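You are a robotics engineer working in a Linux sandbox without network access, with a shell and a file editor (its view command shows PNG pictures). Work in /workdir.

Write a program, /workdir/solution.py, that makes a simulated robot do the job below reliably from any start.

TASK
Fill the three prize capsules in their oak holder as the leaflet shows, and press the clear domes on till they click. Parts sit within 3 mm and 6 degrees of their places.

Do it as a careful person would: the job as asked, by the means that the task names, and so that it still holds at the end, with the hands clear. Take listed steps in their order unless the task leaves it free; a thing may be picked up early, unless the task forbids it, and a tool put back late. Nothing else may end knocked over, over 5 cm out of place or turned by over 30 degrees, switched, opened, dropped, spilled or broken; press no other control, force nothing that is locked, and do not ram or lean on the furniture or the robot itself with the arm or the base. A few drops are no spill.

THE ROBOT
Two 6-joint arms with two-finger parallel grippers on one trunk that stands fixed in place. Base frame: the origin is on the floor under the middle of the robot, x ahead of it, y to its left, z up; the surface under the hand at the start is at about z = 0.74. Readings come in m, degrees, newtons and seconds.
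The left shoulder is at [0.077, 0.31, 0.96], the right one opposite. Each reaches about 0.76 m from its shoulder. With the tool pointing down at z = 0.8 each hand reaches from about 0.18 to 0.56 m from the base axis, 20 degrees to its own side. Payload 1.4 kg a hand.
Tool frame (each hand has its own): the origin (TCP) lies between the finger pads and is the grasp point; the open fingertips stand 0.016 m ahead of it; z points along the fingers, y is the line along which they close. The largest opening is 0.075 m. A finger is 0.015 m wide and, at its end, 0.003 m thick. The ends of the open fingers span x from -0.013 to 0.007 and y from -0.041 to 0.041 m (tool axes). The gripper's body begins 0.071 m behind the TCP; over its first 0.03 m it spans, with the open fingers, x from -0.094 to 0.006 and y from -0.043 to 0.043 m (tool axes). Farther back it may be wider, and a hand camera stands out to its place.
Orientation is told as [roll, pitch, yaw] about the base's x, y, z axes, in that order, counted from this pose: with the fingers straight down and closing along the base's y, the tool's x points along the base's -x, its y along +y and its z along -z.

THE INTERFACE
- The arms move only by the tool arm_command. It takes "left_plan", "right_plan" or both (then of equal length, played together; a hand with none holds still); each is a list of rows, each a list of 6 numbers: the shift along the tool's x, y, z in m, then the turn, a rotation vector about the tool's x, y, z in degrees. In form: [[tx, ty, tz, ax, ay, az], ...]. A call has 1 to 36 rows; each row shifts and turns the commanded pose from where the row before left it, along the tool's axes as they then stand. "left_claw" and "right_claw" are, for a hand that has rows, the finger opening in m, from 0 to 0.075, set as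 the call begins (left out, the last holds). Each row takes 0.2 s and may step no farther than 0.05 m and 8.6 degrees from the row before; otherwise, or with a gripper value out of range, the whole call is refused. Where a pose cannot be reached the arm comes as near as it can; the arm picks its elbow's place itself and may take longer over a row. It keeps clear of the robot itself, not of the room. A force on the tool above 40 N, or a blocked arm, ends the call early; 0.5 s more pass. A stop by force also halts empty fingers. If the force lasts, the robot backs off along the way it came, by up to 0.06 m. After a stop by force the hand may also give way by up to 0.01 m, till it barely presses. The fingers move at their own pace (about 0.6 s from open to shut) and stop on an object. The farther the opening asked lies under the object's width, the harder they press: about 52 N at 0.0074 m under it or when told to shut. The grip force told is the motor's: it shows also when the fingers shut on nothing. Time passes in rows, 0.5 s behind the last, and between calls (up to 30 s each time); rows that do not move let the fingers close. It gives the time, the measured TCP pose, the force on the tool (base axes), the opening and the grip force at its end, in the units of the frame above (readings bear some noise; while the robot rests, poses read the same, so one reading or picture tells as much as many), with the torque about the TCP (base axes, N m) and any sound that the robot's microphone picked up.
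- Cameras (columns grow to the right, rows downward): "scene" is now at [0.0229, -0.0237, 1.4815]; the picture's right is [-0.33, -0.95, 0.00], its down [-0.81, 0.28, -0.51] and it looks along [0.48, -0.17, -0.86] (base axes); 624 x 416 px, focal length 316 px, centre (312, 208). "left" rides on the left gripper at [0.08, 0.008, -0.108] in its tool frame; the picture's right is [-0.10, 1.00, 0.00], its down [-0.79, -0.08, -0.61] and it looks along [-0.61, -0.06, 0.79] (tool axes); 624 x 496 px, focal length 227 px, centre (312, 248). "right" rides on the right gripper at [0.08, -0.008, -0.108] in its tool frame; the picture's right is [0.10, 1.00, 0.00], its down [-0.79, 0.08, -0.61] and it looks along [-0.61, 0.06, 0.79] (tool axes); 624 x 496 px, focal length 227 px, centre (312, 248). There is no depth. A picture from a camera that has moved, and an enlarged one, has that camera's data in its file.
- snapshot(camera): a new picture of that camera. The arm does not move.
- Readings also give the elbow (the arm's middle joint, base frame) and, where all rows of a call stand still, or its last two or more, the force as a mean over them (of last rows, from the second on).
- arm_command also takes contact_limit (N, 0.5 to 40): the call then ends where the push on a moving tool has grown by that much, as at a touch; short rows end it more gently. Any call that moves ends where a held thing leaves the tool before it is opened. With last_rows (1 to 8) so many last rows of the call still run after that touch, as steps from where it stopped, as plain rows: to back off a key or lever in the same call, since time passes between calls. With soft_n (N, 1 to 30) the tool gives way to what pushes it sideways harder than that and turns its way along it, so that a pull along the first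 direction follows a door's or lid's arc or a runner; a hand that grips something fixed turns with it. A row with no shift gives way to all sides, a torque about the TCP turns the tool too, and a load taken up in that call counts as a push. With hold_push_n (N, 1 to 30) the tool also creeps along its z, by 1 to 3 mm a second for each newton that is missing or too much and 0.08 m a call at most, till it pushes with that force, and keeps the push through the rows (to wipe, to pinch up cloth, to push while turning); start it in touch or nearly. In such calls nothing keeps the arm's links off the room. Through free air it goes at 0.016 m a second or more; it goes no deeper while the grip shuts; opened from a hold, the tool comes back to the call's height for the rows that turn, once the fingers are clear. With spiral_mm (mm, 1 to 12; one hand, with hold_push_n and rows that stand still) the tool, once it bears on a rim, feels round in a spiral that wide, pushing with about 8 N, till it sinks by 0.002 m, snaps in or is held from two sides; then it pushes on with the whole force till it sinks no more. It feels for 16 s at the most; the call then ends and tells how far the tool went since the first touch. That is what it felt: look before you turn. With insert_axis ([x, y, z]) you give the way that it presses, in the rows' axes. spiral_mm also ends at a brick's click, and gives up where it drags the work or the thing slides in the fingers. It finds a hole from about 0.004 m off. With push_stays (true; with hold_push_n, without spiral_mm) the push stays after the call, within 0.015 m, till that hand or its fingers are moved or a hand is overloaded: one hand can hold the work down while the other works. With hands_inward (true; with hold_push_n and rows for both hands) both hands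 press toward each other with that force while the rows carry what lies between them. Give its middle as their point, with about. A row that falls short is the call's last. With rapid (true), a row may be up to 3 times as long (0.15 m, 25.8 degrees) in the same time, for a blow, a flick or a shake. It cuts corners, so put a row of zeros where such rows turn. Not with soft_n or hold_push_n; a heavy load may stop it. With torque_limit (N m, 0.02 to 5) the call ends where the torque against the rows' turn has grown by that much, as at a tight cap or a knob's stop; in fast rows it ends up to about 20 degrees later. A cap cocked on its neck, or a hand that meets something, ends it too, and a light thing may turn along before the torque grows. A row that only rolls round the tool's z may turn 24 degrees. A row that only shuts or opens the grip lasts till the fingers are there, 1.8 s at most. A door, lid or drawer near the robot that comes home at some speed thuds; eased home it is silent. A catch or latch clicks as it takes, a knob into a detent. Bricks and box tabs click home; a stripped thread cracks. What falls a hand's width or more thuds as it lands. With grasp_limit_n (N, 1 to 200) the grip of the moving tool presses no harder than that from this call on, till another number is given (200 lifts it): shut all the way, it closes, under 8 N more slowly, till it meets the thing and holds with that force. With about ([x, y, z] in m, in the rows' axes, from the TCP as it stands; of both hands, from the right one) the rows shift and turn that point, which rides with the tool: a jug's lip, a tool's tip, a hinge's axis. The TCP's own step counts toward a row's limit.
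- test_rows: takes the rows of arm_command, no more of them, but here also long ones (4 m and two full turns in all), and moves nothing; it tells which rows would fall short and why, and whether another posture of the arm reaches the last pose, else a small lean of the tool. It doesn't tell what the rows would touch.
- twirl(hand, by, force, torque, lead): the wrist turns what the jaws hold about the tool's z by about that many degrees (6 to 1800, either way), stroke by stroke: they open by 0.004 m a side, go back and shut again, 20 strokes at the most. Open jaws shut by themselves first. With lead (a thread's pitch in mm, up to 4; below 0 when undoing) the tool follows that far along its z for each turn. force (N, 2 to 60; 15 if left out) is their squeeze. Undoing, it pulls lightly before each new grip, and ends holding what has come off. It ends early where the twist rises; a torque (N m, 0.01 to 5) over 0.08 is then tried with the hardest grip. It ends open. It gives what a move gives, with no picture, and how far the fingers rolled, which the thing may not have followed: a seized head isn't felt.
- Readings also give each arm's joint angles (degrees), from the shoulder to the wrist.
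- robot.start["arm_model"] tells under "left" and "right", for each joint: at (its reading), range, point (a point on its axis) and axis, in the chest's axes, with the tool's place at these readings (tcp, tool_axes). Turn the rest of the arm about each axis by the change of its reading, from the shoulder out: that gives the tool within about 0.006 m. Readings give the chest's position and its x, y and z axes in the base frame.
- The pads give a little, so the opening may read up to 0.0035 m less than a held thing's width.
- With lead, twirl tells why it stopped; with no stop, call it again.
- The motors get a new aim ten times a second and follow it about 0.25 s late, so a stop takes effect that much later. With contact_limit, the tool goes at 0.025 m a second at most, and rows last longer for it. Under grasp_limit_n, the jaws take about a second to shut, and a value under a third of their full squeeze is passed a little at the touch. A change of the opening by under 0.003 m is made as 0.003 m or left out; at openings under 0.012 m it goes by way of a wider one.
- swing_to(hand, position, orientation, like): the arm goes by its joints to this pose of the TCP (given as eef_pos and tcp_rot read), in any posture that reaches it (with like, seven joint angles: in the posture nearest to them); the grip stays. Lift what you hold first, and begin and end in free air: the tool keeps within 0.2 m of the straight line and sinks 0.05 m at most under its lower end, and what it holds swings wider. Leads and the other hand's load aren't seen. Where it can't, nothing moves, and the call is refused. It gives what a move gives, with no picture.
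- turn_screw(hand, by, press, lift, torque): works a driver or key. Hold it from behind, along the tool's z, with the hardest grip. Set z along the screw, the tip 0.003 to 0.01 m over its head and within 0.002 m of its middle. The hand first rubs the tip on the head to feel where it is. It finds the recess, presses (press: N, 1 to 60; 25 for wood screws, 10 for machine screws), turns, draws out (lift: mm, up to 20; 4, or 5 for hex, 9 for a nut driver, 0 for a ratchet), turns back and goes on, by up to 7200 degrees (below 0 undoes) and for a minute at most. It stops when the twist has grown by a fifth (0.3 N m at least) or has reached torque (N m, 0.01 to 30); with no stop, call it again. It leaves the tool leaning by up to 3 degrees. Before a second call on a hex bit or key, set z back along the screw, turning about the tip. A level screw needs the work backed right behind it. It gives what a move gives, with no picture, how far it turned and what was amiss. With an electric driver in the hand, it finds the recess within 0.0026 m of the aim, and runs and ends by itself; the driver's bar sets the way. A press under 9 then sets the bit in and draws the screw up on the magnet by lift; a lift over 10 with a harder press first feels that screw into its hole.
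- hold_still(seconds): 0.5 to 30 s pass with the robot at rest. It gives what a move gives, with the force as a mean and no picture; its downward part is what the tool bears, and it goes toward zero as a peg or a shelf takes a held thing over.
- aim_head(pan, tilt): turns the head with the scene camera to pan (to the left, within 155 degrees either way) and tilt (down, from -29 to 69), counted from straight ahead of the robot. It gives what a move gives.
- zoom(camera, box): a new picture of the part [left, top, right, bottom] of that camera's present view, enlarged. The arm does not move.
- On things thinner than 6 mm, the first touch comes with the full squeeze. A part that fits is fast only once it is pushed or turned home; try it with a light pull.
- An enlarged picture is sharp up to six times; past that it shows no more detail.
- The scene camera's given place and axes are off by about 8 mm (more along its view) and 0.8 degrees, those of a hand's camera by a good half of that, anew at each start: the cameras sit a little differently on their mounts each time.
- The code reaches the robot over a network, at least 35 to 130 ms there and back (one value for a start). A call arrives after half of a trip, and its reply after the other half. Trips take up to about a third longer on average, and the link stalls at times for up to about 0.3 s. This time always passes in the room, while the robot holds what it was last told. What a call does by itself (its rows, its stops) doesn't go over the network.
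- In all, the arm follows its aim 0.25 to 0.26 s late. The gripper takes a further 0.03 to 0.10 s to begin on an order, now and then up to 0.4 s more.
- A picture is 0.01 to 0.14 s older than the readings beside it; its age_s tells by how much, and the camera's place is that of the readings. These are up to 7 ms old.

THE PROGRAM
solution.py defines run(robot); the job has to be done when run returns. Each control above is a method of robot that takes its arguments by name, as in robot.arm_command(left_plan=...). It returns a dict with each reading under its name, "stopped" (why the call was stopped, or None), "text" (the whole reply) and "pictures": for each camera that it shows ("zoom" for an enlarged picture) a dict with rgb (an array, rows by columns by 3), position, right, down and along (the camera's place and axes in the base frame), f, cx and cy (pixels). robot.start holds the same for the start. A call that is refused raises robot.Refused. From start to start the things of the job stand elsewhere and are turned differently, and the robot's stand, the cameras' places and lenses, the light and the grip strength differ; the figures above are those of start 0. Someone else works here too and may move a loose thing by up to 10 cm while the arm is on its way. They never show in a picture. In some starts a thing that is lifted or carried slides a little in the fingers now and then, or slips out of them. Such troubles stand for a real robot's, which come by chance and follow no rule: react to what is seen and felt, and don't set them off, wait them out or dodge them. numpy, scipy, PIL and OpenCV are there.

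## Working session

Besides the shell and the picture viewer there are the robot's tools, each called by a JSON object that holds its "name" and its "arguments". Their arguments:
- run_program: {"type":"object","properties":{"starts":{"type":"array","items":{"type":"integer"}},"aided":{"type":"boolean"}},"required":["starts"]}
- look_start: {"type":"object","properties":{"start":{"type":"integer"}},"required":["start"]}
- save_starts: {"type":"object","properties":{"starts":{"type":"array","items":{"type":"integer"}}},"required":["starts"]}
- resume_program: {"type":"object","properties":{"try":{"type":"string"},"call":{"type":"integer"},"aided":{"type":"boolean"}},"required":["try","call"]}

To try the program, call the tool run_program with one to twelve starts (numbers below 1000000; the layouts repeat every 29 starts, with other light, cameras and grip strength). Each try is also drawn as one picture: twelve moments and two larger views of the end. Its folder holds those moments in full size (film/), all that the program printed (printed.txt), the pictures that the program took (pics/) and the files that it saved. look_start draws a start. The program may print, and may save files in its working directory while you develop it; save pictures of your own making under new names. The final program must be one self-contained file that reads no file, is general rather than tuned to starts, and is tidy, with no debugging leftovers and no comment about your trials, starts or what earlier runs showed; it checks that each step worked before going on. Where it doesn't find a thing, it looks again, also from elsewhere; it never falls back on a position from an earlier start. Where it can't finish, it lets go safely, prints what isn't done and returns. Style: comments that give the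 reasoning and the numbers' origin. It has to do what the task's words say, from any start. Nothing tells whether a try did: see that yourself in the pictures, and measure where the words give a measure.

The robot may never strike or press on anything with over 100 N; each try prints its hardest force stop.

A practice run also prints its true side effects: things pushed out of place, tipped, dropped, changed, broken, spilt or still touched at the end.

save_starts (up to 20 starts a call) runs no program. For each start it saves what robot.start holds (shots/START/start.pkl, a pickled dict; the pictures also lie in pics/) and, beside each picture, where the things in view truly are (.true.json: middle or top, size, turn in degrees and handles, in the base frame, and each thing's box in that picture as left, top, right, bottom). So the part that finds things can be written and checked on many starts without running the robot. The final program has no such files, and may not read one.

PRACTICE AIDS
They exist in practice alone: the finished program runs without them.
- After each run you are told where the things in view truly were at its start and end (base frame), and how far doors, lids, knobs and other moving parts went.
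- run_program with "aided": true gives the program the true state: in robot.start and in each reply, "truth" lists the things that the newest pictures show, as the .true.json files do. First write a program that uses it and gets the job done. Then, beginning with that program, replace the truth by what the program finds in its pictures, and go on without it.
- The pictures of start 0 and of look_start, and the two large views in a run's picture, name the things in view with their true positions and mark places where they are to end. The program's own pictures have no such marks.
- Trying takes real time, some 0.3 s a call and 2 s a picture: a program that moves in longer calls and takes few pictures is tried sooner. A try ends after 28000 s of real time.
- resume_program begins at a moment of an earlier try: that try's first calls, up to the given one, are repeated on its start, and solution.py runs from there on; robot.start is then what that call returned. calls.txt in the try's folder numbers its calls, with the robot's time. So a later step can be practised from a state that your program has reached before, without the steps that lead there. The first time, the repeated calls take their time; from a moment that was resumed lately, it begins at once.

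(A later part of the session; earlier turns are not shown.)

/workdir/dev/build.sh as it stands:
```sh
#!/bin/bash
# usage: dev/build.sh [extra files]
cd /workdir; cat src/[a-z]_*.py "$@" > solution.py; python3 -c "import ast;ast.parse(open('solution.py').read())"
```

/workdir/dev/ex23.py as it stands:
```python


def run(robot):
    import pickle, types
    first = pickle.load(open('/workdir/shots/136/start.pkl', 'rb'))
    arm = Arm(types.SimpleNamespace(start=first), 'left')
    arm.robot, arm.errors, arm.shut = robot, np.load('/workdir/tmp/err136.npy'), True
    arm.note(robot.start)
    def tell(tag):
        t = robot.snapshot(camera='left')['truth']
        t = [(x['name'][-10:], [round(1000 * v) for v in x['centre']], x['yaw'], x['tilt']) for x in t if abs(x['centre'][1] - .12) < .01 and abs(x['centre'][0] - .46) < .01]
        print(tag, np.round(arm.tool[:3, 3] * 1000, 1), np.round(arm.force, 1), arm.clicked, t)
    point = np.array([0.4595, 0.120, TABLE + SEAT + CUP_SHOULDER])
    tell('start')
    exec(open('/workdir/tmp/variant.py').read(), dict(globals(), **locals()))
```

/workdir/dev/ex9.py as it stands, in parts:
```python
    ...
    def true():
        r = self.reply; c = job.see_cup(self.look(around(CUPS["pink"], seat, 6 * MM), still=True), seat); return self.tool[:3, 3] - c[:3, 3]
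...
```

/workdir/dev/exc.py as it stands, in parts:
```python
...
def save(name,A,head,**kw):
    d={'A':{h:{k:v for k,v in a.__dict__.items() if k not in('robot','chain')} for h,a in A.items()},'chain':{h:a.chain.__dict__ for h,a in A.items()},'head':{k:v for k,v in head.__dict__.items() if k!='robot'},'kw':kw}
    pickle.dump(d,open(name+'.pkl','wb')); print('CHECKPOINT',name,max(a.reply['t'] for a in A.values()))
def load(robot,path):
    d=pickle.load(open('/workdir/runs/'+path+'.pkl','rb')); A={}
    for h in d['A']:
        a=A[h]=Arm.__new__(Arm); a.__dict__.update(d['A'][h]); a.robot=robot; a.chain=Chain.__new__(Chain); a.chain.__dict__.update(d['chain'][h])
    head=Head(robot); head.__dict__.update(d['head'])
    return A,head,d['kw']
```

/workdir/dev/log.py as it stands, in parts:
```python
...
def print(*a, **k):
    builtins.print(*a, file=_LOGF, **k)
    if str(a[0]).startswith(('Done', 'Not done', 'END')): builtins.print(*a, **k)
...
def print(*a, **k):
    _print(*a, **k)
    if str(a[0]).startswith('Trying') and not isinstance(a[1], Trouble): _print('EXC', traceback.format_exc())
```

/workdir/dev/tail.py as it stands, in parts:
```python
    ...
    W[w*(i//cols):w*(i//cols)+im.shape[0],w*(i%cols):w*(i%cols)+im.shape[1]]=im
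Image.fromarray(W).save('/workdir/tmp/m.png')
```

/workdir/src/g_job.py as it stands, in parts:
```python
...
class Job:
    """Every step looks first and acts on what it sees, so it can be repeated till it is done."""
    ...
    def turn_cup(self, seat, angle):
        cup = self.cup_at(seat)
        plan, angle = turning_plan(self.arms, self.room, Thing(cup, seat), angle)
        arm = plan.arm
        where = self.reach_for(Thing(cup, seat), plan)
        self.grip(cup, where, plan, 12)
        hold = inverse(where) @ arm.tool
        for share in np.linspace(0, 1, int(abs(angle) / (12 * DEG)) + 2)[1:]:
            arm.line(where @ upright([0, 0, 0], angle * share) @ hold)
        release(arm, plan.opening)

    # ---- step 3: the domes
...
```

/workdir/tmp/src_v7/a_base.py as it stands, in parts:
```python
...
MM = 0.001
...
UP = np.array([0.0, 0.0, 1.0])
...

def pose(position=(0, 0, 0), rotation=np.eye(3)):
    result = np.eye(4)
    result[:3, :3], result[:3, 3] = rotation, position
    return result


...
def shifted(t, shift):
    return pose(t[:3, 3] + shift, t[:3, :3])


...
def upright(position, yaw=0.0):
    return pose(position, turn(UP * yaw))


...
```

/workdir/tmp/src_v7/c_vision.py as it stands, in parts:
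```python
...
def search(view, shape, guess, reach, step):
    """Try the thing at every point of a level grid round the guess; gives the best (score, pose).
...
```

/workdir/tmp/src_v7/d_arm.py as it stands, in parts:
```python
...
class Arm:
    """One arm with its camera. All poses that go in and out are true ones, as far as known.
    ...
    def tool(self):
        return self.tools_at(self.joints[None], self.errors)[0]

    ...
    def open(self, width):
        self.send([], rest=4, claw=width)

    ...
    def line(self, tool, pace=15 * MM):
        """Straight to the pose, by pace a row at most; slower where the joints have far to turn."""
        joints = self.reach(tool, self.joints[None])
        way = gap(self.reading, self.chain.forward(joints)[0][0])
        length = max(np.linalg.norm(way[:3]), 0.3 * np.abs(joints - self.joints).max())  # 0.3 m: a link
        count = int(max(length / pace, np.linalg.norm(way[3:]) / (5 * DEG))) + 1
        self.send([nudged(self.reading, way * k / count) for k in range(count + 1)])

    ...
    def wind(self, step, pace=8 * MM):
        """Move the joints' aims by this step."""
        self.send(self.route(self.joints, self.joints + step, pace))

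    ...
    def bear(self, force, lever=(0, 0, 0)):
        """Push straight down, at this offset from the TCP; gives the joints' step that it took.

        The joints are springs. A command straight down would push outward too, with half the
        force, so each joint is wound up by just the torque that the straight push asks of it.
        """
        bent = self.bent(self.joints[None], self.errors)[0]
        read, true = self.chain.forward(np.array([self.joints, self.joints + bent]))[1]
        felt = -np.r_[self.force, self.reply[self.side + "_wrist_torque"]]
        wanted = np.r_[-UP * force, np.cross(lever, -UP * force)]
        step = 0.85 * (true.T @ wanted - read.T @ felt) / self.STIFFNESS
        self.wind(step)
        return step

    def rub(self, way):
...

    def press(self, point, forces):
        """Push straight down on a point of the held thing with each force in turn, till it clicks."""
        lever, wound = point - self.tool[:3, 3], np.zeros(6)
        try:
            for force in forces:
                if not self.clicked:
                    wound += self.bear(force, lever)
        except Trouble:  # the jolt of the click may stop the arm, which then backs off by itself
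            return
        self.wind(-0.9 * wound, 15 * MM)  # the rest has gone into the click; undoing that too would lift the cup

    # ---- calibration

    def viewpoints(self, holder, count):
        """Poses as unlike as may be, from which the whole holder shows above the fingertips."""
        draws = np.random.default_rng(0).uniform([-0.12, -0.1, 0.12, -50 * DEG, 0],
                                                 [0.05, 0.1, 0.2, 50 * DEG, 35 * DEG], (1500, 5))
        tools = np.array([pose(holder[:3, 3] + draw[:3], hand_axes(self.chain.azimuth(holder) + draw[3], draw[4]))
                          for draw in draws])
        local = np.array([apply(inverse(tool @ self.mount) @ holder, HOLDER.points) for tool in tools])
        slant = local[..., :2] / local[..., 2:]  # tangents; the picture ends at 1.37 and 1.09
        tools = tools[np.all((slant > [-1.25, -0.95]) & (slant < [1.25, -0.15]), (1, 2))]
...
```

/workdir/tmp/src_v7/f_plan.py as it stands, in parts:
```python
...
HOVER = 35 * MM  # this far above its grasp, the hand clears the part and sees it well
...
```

```bash
cd /workdir && python3 - <<'E'
import re
p='src/d_arm.py'; s=open(p).read()
old=s[s.index('    def press(self, point, forces):'):s.index('    # ---- calibration\n')]
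new='''    def press(self, point, forces):
        """Push straight down on a point of the held thing with each force in turn, till it clicks."""
        try:
            for force in forces:
                if not self.clicked:
                    self.bear(force, point - self.tool[:3, 3])
        except Trouble:  # the jolt of the click may stop the arm, which then backs off by itself
            pass
        self.ground(point)

    def ground(self, point):
        """Bring the push on a point of the held thing to 1 to 3 N, so that it can be let go.

        With less it may hang in the fingers, and a fall of 3 mm throws a charm as far; with more,
        the hand springs forward as it opens.
        """
        for _ in range(8):
            if not 1 < self.force[2] < 3:
                self.bear(2 if self.force[2] < 1 else 1, point - self.tool[:3, 3])

'''
s=s.replace(old,new)
s=s.replace('''"""Push straight down, at this offset from the TCP; gives the joints' step that it took.''','''"""Push straight down, at this offset from the TCP.''')
s=s.replace('''        step = 0.85 * (true.T @ wanted - read.T @ felt) / self.STIFFNESS
        self.wind(step)
        return step
''','''        self.wind(0.85 * (true.T @ wanted - read.T @ felt) / self.STIFFNESS)
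''')
open(p,'w').write(s)
p='src/g_job.py'; s=open(p).read()
s=s.replace('''            arm.line(where @ upright([0, 0, 0], angle * share) @ hold)
        release''','''            arm.line(where @ upright([0, 0, 0], angle * share) @ hold)
        arm.ground(where[:3, 3])
        release''')
open(p,'w').write(s)
E
grep -n "wind(" src/*.py dev/log.py; cat > tmp/variant.py <<'E'
bear=arm.bear
def b(f,l): bear(f,l); tell(f)
arm.bear=b
arm.ground(point)
arm.open(0.053); tell('open')
arm.line(shifted(arm.tool, UP * HOVER), pace=10 * MM); tell('up')
E
dev/build.sh dev/ex23.py; cat dev/log.py; awk '{print $1,$2,$4}' runs/070_start135/calls.txt | head -3; grep -n -i "stop" runs/070_start135/calls.txt | head
```

```text
src/d_arm.py:260:    def wind(self, step, pace=8 * MM):
src/d_arm.py:269:        self.wind(np.eye(6)[1] * rise / self.chain.forward(self.joints[None])[1][0, 2, 1])
src/d_arm.py:281:        self.wind(0.85 * (true.T @ wanted - read.T @ felt) / self.STIFFNESS)


# ======================= DEV LOGGING (not in the final program)
import pickle, time, inspect
U = np.array([MM] * 3 + [DEG] * 3)
np.set_printoptions(linewidth=200, suppress=True, precision=1)
LOG = []; STATE = {}
import builtins
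_LOGF = open('log.txt', 'w', buffering=1)
def print(*a, **k):
    builtins.print(*a, file=_LOGF, **k)
    if str(a[0]).startswith(('Done', 'Not done', 'END')): builtins.print(*a, **k)
_view_init = View.__init__
def _vi(self, picture, camera, gains=(1, 1, 1)):
    _view_init(self, picture, camera, gains); self.picture, self.gains = picture, gains
View.__init__ = _vi
def _name(shape):
    for k, v in CUPS.items():
        if shape is v: return "CUPS['%s']" % k
        if shape is v.seated: return "CUPS['%s'].seated" % k
    for k, v in CHARMS.items():
        if shape is v: return "CHARMS['%s']" % k
    return {id(DOME): 'DOME', id(DOME.lifted): 'DOME.lifted', id(HOLDER): 'HOLDER'}.get(id(shape), shape.name)
_hunt = hunt
def hunt(view, shape, guesses, sigma, reach, step, keep=4):
    f = _hunt(view, shape, guesses, sigma, reach, step, keep)
    who = '/'.join(fr.function for fr in inspect.stack(0)[1:4][::-1]); mid = guesses[len(guesses) // 2]
    print('   [%d] %s %s sup %.2f vis %.2f off' % (len(LOG), who, shape.name, f.support, f.visible), gap(mid, f.where) / U, 'at', f.where[:3, 3] / MM, 'yaw %.1f' % (yaw_of(f.where) / DEG))
    pic = dict(view.picture); pic['rgb'] = cv2.imencode('.png', np.uint8(pic['rgb']))[1]
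    LOG.append(dict(who=who, shape=_name(shape), pic=pic, camera=view.camera, gains=view.gains, blockers=view.blockers, guesses=guesses, sigma=sigma, reach=reach, step=step, keep=keep, fit=tuple(f), truth=STATE.get('truth'), call=STATE['calls']))
    return f
_loop_signs = loop_signs
def loop_signs(*a):
    s = _loop_signs(*a); print('   loop', np.round(s * 100)); return s
class Spy:
    def __init__(self, robot): self.r = robot; self.Refused = robot.Refused; self.start = robot.start; STATE['calls'] = 0
    def __getattr__(self, name):
        def call(**k):
            r = getattr(self.r, name)(**k); STATE['calls'] += 1; STATE['t'] = r.get('t', STATE.get('t'))
            if r.get('truth'): STATE['truth'] = r['truth']
            extra = [l for l in r.get('text', '').split('\n') if l.startswith(('heard', 'stopped'))]
            if r.get('stopped') or extra: print('   !! call', STATE['calls'], name, r.get('stopped'), extra)
            return r
        return call
def _trace(owner, name, show=lambda *a, **k: '', after=lambda r, *a, **k: ''):
    f = getattr(owner, name) if owner else globals()[name]
    def g(*a, **k):
        text = show(*a, **k)
        if text: print('%s %s  (call %d, t %.0f, cpu %.0f)' % (name, text, STATE['calls'], STATE.get('t') or 0, time.process_time()))
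        n = STATE['calls']; r = f(*a, **k); STATE['n'] = STATE['calls'] - n
        text = after(r, *a, **k)
        if text: print('  ', name, '->', text)
        return r
    setattr(owner, name, g) if owner else globals().__setitem__(name, g)
def _plan(p): return '%s cost %.1f lean %.0f goal %s yaw %.0f' % (p.arm.side, p.cost, np.degrees(np.arccos(-p.hold[2, 2])), p.goal[:2, 3] / MM, yaw_of(p.goal) / DEG)
def _truth(shape, where):
    T = [t for t in STATE.get('truth') or [] if shape.name.split()[-1] in t['name']]
    if not T: return ''
    t = min(T, key=lambda t: np.linalg.norm(np.array(t['centre'][:2]) - where[:2, 3])); return 'TRUTH %s yaw %.0f tilt %s' % (t['centre'], t['yaw'] + 90, t['tilt'])
_trace(Job, 'achieve', lambda j, s, a=(): '== ' + s.__name__ + ' ' + ' '.join(getattr(x, 'name', '') for x in a))
_trace(Job, 'carry', lambda j, t, p, put: '%s at %s %s %s' % (t.shape.name, t.where[:3, 3] / MM, put.__name__, _plan(p)))
_trace(Job, 'turn_cup', lambda j, s, a: '%.1f' % (a / DEG))
_trace(Job, 'survey', after=lambda r, j, *a: ' '.join('%s(%d,%d)' % (t.shape.name.split()[0], *(t.where[:2, 3] / MM)) for t in j.room.things[len(j.fitted):]))
_charm_in = charm_in
def charm_in(view, c, cup, yaws, *veiled):
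    r = _charm_in(view, c, cup, yaws, *veiled); s = cup.where; pic = dict(view.picture); pic['rgb'] = cv2.imencode('.png', np.uint8(pic['rgb']))[1]
    print('   [%d] charm_in %s: rel cup %s yaw %.1f ' % (len(LOG), 'head' if view.camera[2, 3] > 1.2 else 'hand', gap(s, r)[:2] / MM, wrap(yaw_of(r) - yaw_of(s)) / DEG) + _truth(c, s) + ' cup ' + _truth(CUPS['pink'], s)[6:29])
    LOG.append(dict(who='x/charm_in', shape=_name(c), pic=pic, camera=view.camera, gains=view.gains, blockers=[], cup=s, fit=(r, 0, 0, 0), truth=STATE.get('truth'), call=STATE['calls']))
    return r
_trace(Job, 'slide', lambda j, c, way, mark: '%s %s' % (way[:2] / MM, mark.shape.name))
_trace(Job, 'filled', after=lambda r, j, c, s: str(r))
_trace(Job, 'still_home', after=lambda r, j, c, s: str(r))
_trace(Job, 'covered', after=lambda r, j, s: '%s ' % r + _truth(DOME, s))
_trace(Job, 'line_up', after=lambda r, j, sh, p, *a: 'goal moved %s' % (gap(p.goal, r[1])[:3] / MM))
_trace(Job, 'in_place', after=lambda r, j, c, s: '%s ' % r + _truth(c, s) + ' cup ' + _truth(CUPS['pink'], s))
_trace(Job, 'close_up', after=lambda r, j, t: r.shape in CHARMS.values() and 'yaw %.1f ' % (yaw_of(r.where) / DEG) + _truth(*r))
_trace(Arm, 'settle', after=lambda r, a, t, *x: '%s n %d miss %s F %s' % (r, STATE['n'], gap(a.tool, t) / U, a.reply[a.side + '_force']))
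_trace(Arm, 'close', after=lambda r, a, f: 'width %.1f' % (a.width / MM))
_trace(Arm, 'press', after=lambda r, a, *x: 'n %d clicked %d' % (STATE['n'], a.clicked))
_survey = Job.survey
def survey(j, *a):
    _survey(j, *a)
    if len(STATE.setdefault('rooms', [])) < 1 or STATE.get('keep'): STATE['rooms'].append(0); pickle.dump((j.room.holder, j.room.distances, [(_name(s), w) for s, w in j.room.things]), open('room.pkl', 'wb'))
Job.survey = survey
_run = run
def run(robot):
    try: _run(Spy(robot))
    finally:
        print('END calls', STATE['calls'], 't', STATE.get('t'), 'cpu %.0f' % time.process_time()); pickle.dump(LOG, open('log.pkl', 'wb'))

import traceback
_print = print
def print(*a, **k):
    _print(*a, **k)
    if str(a[0]).startswith('Trying') and not isinstance(a[1], Trouble): _print('EXC', traceback.format_exc())
1 5.6 arm_command
2 7.3 arm_command
3 8.5 aim_head
```

{"name": "resume_program", "arguments": {"try": "070_start136", "call": 525, "aided": true}}

```text
start 136: the program ran to its end; ended at 933 s after 9 calls; force stops 0; side effects: none; picture: runs/077_start136/film.png
truly, at the start (base frame, m): capsule cup middle [0.471, 0.274, 0.754], turned 102.0 degrees; puffy star charm middle [0.56, 0.185, 0.746], turned -26.0 degrees; capsule cup middle [0.391, 0.23, 0.754], turned -76.0 degrees; puffy heart charm middle [0.512, 0.331, 0.746], turned -80.0 degrees; capsule cup middle [0.371, 0.064, 0.754], turned -58.0 degrees; puffy flower charm middle [0.62, 0.348, 0.746], turned -141.0 degrees; capsule dome middle [0.546, -0.019, 0.754], turned -56.0 degrees; capsule dome middle [0.55, -0.14, 0.754], turned 110.0 degrees; capsule dome middle [0.627, 0.199, 0.754], turned -61.0 degrees; dispenser tube middle [0.505, 0.495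, 0.781], turned -90.0 degrees; gumball bead middle [0.425, 0.545, 0.764], turned -90.0 degrees; puffy butterfly charm middle [0.551, 0.09, 0.746], turned -78.0 degrees; gumball bead middle [0.425, 0.595, 0.764], turned -90.0 degrees; bead rest middle [0.425, 0.595, 0.747], turned -90.0 degrees; dispenser lid middle [0.505, 0.57, 0.746], turned -90.0 degrees; gumball bead middle [0.425, 0.645, 0.764], turned -90.0 degrees
truly, at the end (base frame, m): capsule cup middle [0.461, 0.194, 0.765], turned 151.0 degrees; puffy star charm middle [0.462, 0.194, 0.76], turned -91.0 degrees; capsule cup middle [0.46, 0.119, 0.765], turned -93.0 degrees; puffy heart charm middle [0.459, 0.12, 0.76], turned -87.0 degrees; capsule cup middle [0.459, 0.045, 0.765], turned -47.0 degrees; puffy flower charm middle [0.46, 0.046, 0.76], turned -90.0 degrees; capsule dome middle [0.46, 0.119, 0.787], turned -37.0 degrees; capsule dome middle [0.55, -0.14, 0.754], turned 110.0 degrees; capsule dome middle [0.461, 0.194, 0.787], turned -76.0 degrees; puffy butterfly charm middle [0.551, 0.09, 0.746], turned -78.0 degrees; capsule leaflet middle [0.793, 0.186, 0.873], turned -92.0 degrees
start [451.3 123.9 788.6] [-0.1 -0.1 18.8] True [('apsule cup', [459, 119, 765], -93.0, 0), ('eart charm', [459, 120, 760], -87.0, 0), ('psule dome', [459, 119, 787], -37.0, 0)]
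1 [454.6 121.8 792. ] [-1.5  0.5  6.3] True [('apsule cup', [460, 119, 765], -93.0, 0), ('eart charm', [459, 120, 760], -87.0, 0), ('psule dome', [460, 119, 787], -37.0, 0)]
1 [455.  121.3 793.1] [-0.6  0.3  2.2] True [('apsule cup', [460, 119, 765], -93.0, 0), ('eart charm', [459, 120, 760], -87.0, 0), ('psule dome', [460, 119, 787], -37.0, 0)]
open [452.7 122.2 792.3] [-0.5  0.6  0.8] True [('apsule cup', [460, 119, 765], -93.0, 0), ('eart charm', [459, 120, 760], -87.0, 0), ('psule dome', [460, 119, 787], -37.0, 0)]
up [447.1 125.  817. ] [ 0.2 -0.1 -0.4] True [('apsule cup', [460, 119, 765], -93.0, 0), ('eart charm', [459, 120, 760], -87.0, 0), ('psule dome', [460, 119, 787], -37.0, 0)]
```

```bash
cd /workdir && python3 - <<'E'
import re,glob,numpy as np
F=[]
for f in glob.glob('runs/06[6-9]_*/log.txt'):
    for l in open(f):
        m=re.search(r'settle -> True.* F \[(.*)\]',l)
        if m: F.append([float(x) for x in m.group(1).replace(',',' ').split()])
F=np.array(F); print(len(F), F.mean(0), F.std(0), np.percentile(F[:,2],[0.1,1,5,50,95,99,99.9]))
E
ls runs/070_start135/film; ls runs/070_start135/pics | grep -c png; ls runs/070_start135/pics | grep png | grep -v zoom
```

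```text
1895 [-0.14021108  0.02939314  0.15398417] [0.65662281 0.57312401 0.57680195] [-1.4106 -1.1    -0.7     0.1     1.1     1.606   3.2636]
00_0s.png
01_61s.png
02_108s.png
03_187s.png
04_270s.png
05_429s.png
06_595s.png
07_866s.png
08_1016s.png
09_1253s.png
10_1466s.png
11_1720s.png
233
000_left.png
000_right.png
000_scene.png
006_scene.png
```

View /workdir/runs/070_start135/film.png

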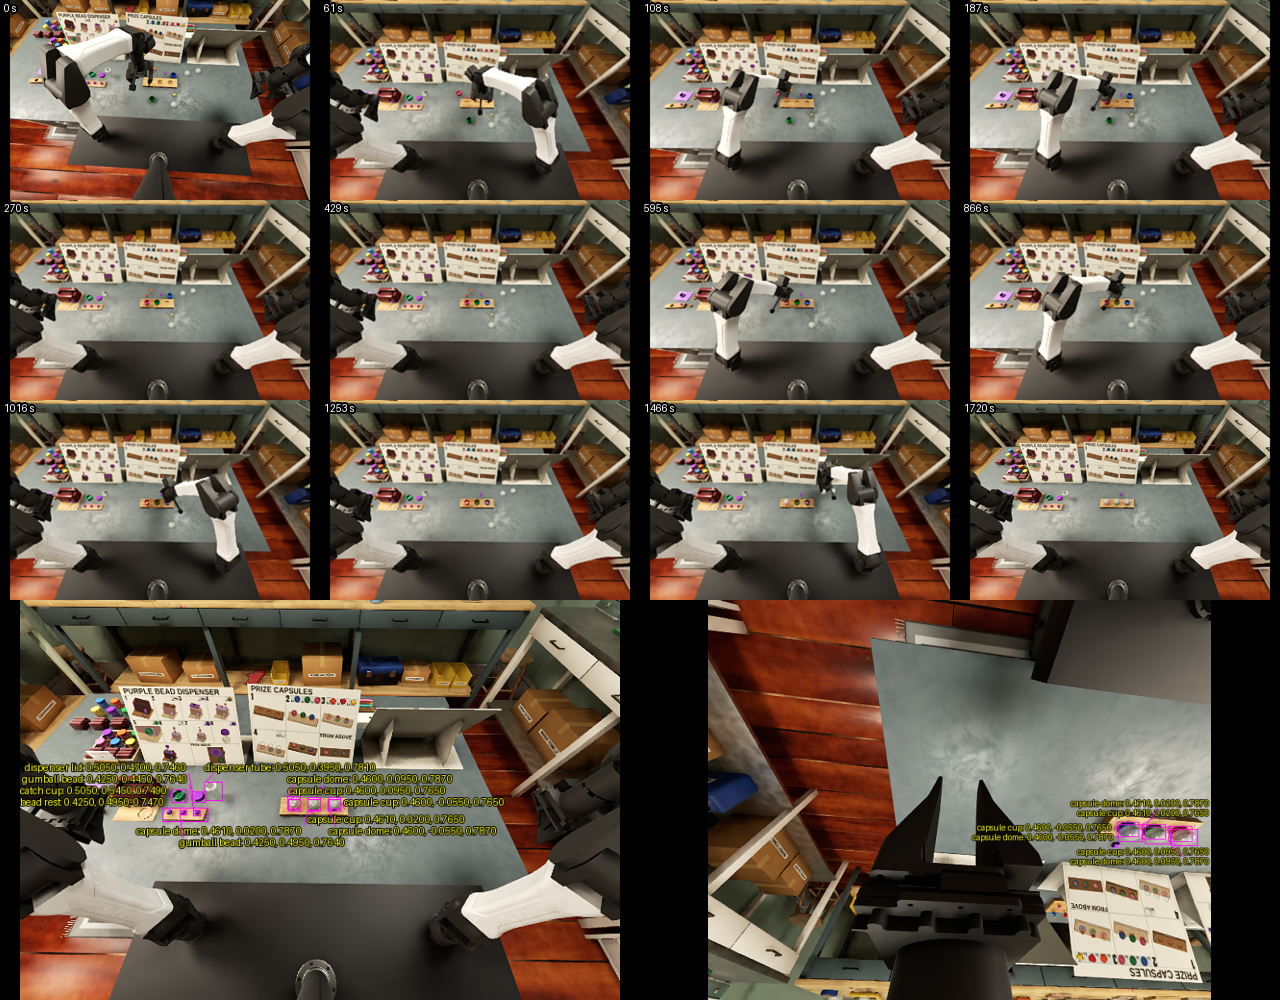

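```bash
cd /workdir && python3 - <<'E'
L=[l.split() for l in open('runs/070_start135/calls.txt')]
out=[];p=0;line=''
for n,t,_,k,*r in L:
    d=float(t)-p;p=float(t)
    if k=='arm_command': line+=' %.1f'%d
    elif k=='zoom': line+='z'
    elif k=='hold_still': line+=' h%.0f'%(d*10) if d>1.25 else ' h'
    else: line+=' '+k
    if k=='arm_command' and d>5.9: out.append(line); line='[%s %s]'%(n,t)
print('\n'.join(out))
E
```

```text
 5.6 1.7 aim_head h snapshotzzz 9.9
[9 20.6] hz hz 3.7 hz 3.3 hz 3.6 hz 3.7 hz 8.2
[26 49.7] 1.5zz 10.1
[30 61.4] hz h13z 3.5 hz 3.2 hz 3.4 hz 3.2 hz 8.2
[47 89.5]zzzz 7.8
[52 102.0] hz 2.0 1.4 1.5 1.6 1.4 1.5 1.8 5.1 2.8 1.3 1.4 1.3 1.8 1.8 1.7 1.9 7.2
[71 140.6]zzzzzzzz 9.2
[80 156.2] 1.6 hz 2.2 1.7 1.6 1.3 1.4 2.9 2.0 1.9 2.6 hzz h15z 3.5 1.6 1.3 1.4 1.5 1.6 1.3 1.6 1.9 2.0 6.5
[108 204.4]zzzz 10.0
[113 214.9] 1.6 hz 2.2 1.4 1.7 1.6 2.9 2.0 1.9 3.2 hzz h15z 3.8 1.4 1.3 1.4 1.5 1.4 1.3 1.4 1.3 1.6 1.8 1.5 1.5 2.0 2.0 7.7
[145 270.3] 1.2zzzz 10.0
[151 281.9] hz 2.2 1.6 1.3 1.3 1.8 1.7 1.5 2.9 2.0 1.9 2.2 hzz h14z 3.7 1.6 1.4 1.3 1.4 1.5 1.6 1.2 h16 2.3 3.2 1.5 hz 3.8 1.3 1.6 1.3 1.6 2.0 1.9 7.8
[191 351.8]zzz 10.0
[195 362.0] 0.7 hz 2.1 1.8 1.5 1.4 2.9 2.0 1.9 3.4 hzz h14z 4.0 1.3 1.4 1.3 1.4 1.3 1.4 1.5 1.8 1.6 1.5 1.4 1.5 hz 3.8 1.5 1.4 1.3 1.6 1.5 2.0 2.0 7.1
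[235 429.2]zzzzzz 8.4
[242 440.4] 2.0 hz 2.4 1.4 1.5 1.6 1.5 3.0 1.9 2.0 1.7 4.0 1.4 hzz 2.1 1.5 1.4 hz 2.0 1.4 1.3 2.0 1.7 6.6
[270 488.4]zzzz 9.3
[275 498.0] hzz 3.6 hz 2.6 1.6 1.5 1.6 1.5 1.8 1.5 1.6 1.6 1.3 1.9 1.8 1.8 3.2 hzz 3.4 hz 2.2 1.6 1.5 1.6 1.6 1.5 1.6 1.5 1.6 1.3 1.4 1.3 1.4 1.7 1.8 1.7 3.2 hzz 3.5 hz 2.7 1.5 1.4 1.3 1.6 1.5 1.6 1.6 1.5 1.6 1.5 1.4 1.3 1.8 1.8 1.7 3.2 hzz 3.4 hz 2.2 1.5 1.6 1.5 1.4 1.5 1.6 1.4 1.3 1.7 1.8 1.8 3.2 hzz 2.1 7.2
[365 639.4]zzzzzz 7.8
[372 649.8] hz 2.3 1.4 1.4 1.5 1.4 2.9 2.0 1.9 1.8 7.7
[384 675.1] 0.8 hzz 2.7 1.4 1.4 hz 2.5 1.3 1.4 1.3 1.4 1.9 1.8 7.7
[401 703.6]zzzz 8.9
[406 713.0] hzz 7.1
[410 721.6] hz 2.4 1.6 1.3 1.6 1.5 1.4 1.5 1.8 1.6 1.5 1.4 1.3 1.4 1.3 1.8 1.8 1.7 6.2
[430 755.8] hzz 7.1
[434 764.5] hz 2.4 1.6 1.6 1.5 1.4 1.5 1.6 1.3 1.4 1.3 1.4 1.7 1.8 1.8 6.2
[451 794.1] hzz 5.9 hz 2.3 1.3 1.4 1.7 1.6 1.3 1.4 2.7 2.0 2.1 2.2 2.2 2.1 1.5 2.0 7.1
[473 837.6] hzz 6.7
[477 845.8] hz 2.5 1.6 1.3 1.6 1.5 1.4 1.5 1.4 1.4 1.7 1.8 1.7 5.6 hzz 2.7 6.6
[497 882.7]zzzzzz 8.2
[504 893.9] 1.2 hz 2.3 1.5 1.4 1.6 1.3 2.9 2.0 2.0 1.7 5.4 hzz 3.7 1.6 hz 2.3 1.3 1.4 1.3 1.6 1.9 1.8 7.8
[532 945.4] 1.3zzzz 10.0
[538 957.1] 1.1 hzz 4.4 hz 2.2 1.5 1.4 1.3 1.6 1.7 1.6 1.5 1.4 1.4 1.3 1.4 1.3 1.8 1.7 1.8 4.0 hzz 4.4 hz 2.2 1.5 1.6 1.5 1.6 1.5 1.6 1.5 1.4 1.3 1.4 1.4 1.3 1.4 1.3 1.4 1.5 1.8 1.7 4.1 hzz 4.4 hz 2.1 1.5 1.4 1.5 1.6 1.5 1.6 1.7 1.8 1.6 1.5 1.4 1.3 1.8 1.7 1.8 4.0 hzz 4.4 hz 2.1 1.6 1.3 1.4 1.5 1.8 1.3 1.6 1.5 1.4 1.3 1.4 1.4 1.7 1.8 1.7 4.0 hzz 4.4 hz 2.3 1.6 1.5 1.5 1.4 1.6 1.7 1.8 1.7 1.6 2.1 1.8 1.7 4.1 hzz 4.4 hz 2.2 1.5 1.6 1.5 1.4 1.5 1.6 1.3 1.4 1.3 1.8 1.7 1.8 4.0 hzz 2.9 hz 2.1 1.8 1.6 1.3 1.4 2.7 2.0 1.9 2.0 1.9 2.0 1.9 2.0 2.0 1.3 1.9 5.5 hzz 4.0 hz 1.9 1.5 1.8 1.5 2.6 1.9 1.8 1.7 1.6 1.9 4.2 hzz 2.3 7.7
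[719 1253.2] 1.0zzzzzz 10.4
[727 1265.2] 1.7 hz 2.0 2.2 1.5 3.0 1.9 2.0 1.5 4.2 hzz 2.4 1.6 hz 2.4 1.4 1.3 1.4 1.5 2.0 1.8 6.7
[753 1311.5]zzzz 7.5
[758 1320.9] hzz 3.4 hz 1.9 2.2 1.8 1.3 1.4 1.3 1.4 1.3 1.4 1.3 1.4 1.3 3.0 1.9 2.2 2.1 2.0 2.1 1.8 3.1 1.6 1.9 1.8 6.8
[788 1375.6]zzzz 7.3
[793 1384.8] hzz 3.4 1.3 hz 2.4 1.5 1.8 1.5 1.4 2.7 2.0 1.6 1.3 1.9 2.0 6.8
[812 1419.8]zzzz 7.3
[817 1428.9] hzz 1.9 7.2
[822 1440.0]zzzzz 9.0
[828 1449.4] hz 2.9 1.4 2.1 1.8 2.9 1.9 2.0 1.6 3.9 hzz 2.4 1.5 hz 2.3 1.8 2.0 1.7 7.8
[851 1493.3] 1.1zzzz 7.9
[857 1504.3] 1.4 hzz 6.1
[862 1513.6] hz 2.0 2.2 1.7 1.5 1.3 1.4 1.3 1.4 3.1 2.0 2.1 2.6 1.7 1.8 2.2 3.3 1.5 2.0 1.8 7.7
[884 1559.3]zzzz 7.9
[889 1569.3] 1.4 hzz 1.9 7.7
[895 1582.1] 1.2zzzzz 8.5
[902 1592.2] hz 1.9 1.3 1.4 2.1 1.6 1.3 2.8 1.9 2.0 4.4 hzz 2.5 1.5 hz 2.4 1.3 1.4 1.3 1.6 1.9 1.8 7.2
[929 1639.8]zzzz 7.5
[934 1649.5] hzz 4.4 hz 2.1 2.1 1.8 1.3 1.4 1.3 3.0 1.9 2.2 2.3 2.2 1.7 1.8 3.1 1.6 1.9 1.8 7.1
[958 1698.2]zzzz 7.6
[963 1707.9] hzz 2.0 7.3
```

```bash
cd /workdir && cat > dev/tops.py <<'E'
# usage: tops.py rundir... : the last hand-camera close-up of each capsule
import sys,glob,json,numpy as np,cv2
from PIL import Image
rows=[]
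for run in sys.argv[1:]:
    fs=sorted(glob.glob(f'/workdir/runs/{run}/pics/*zoom.png'),key=lambda f:int(f.split('/')[-1].split('_')[0]))
    J=[json.load(open(f[:-4]+'.json')) for f in fs]
    last={}
    for i,(f,j) in enumerate(zip(fs,J)):
        if i and j['position'][2]<1.1 and np.allclose(j['position'],J[i-1]['position'],atol=3e-4) and j['f']>J[i-1]['f']*1.5:
            last[f]=j
    sel=list(last)[-7:]
    row=np.zeros((200,200*7,3),np.uint8)
    for i,f in enumerate(sel):
        im=np.array(Image.open(f).convert('RGB'));h,w=im.shape[:2];im=cv2.resize(im[:,(w-h)//2:(w+h)//2],(200,200),interpolation=cv2.INTER_AREA)
        cv2.putText(im,run[-3:]+' '+f.split('/')[-1].split('_')[0],(3,13),0,.5,(0,0,0),1,cv2.LINE_AA); row[:,200*i:200*i+200]=im
    rows.append(row)
Image.fromarray(np.vstack(rows)).save('/workdir/tmp/m.png')
E
python3 dev/tops.py 070_start137 070_start143; for r in 137 143 144; do ls runs/070_start$r/pics | grep png | tail -1; done
cat > dev/seq.py <<'E'
import sys
L=[l.split() for l in open(f'/workdir/runs/{sys.argv[1]}/calls.txt')]
out=[];p=0;line='';c=0
for n,t,_,k,*r in L:
    d=float(t)-p;p=float(t)
    if k=='arm_command': c+=1
    elif k=='zoom': line+=(str(c) if c else '')+'z';c=0
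    if k=='arm_command' and d>5.9: out.append(line+str(c)); c=0; line='[%s %.0f]'%(n,float(t))
print(' '.join(out))
E
python3 dev/seq.py 070_start137
```

```text
998_zoom.png
814_zoom.png
990_zoom.png
2zzz1 [9 21]zz1z1z1z1z1 [26 52]zz1 [29 63]zz1z1z1z1z1 [46 92]1zzzzzzzz1 [56 111]1z8zzz9 [81 156]zzzz1 [86 165]1z9zzz11 [114 216]zzzz1 [119 226]z7zzz11z11 [157 296]zzzzzz1 [164 305]z13 [179 335]1zz1z12 [198 369]1zzzz1 [204 381]zz1z15zz1 [229 430]z16zz1z15zz2 [273 519]1 [274 527]1z16 [293 571]2 [295 580]zz1z19zz1z20zz1z15zz1z15zz1z14zz2 [413 771]1 [414 779]1z16 [433 822]2 [435 831]zz1z13zz1z21zz1z20zz2 [512 958]1 [513 966]1z12 [528 999]1zzzz1 [534 1012]zz1z16zz1z17zz2 [584 1094]zzzzzz1 [591 1106]2z14zz2z9 [625 1169]1zzzz1 [631 1180]zz1 [635 1190]z15 [652 1221]zz1 [656 1230]z16 [674 1263]zz2 [679 1275]1 [680 1283]z25zz1 [711 1342]z15 [728 1373]zz1 [732 1383]z16 [750 1416]zz1 [754 1426]z19 [775 1464]zz1 [779 1473]z19 [800 1511]zz1 [804 1520]z20 [826 1560]zz2 [831 1572]zzzzzz2z9 [850 1608]1zz2z8 [866 1637]1zzzz1 [872 1649]zz1z15zz1z14zz1z14zz1z16zz1z18zz1z11zz1z19zz1z15zz2 [1047 1961]zzzzzz1 [1054 1973]1z8zz2z7 [1079 2021]zzzz1 [1084 2031]zz1z24 [1114 2089]zzzz1 [1119 2099]zz2 [1124 2111]zzzzz1 [1130 2120]z8zz1z6 [1152 2164]1zzzz1 [1158 2174]zz2 [1163 2186]1 [1164 2193]z18 [1184 2238]zzzz1 [1189 2248]zz2 [1194 2259]zzzzz1 [1200 2269]1z8zz2z11 [1229 2321]zzzz1 [1234 2330]zz1z17 [1257 2380]zzzz1 [1262 2390]zz2
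```

View /workdir/tmp/m.png

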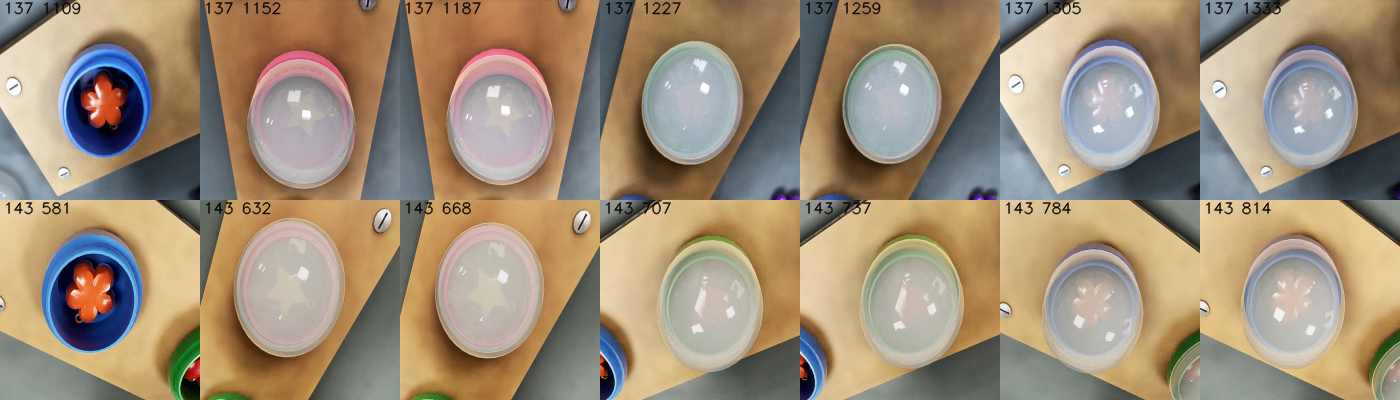

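```bash
cd /workdir && python3 - <<'E'
p='dev/log.py'; s=open(p).read()
s=s.replace("_survey = Job.survey\n","""_ground = Arm.ground
def ground(a, p):
    f, z, n = a.force[2], a.tool[2, 3], STATE['calls']; _ground(a, p)
    print('   ground: F %.1f -> %s, dz %.1f, n %d' % (f, a.force, (a.tool[2, 3] - z) / MM, STATE['calls'] - n))
Arm.ground = ground
_survey = Job.survey
""",1)
open(p,'w').write(s)
E
dev/build.sh dev/log.py
```

```text
(no output)
```

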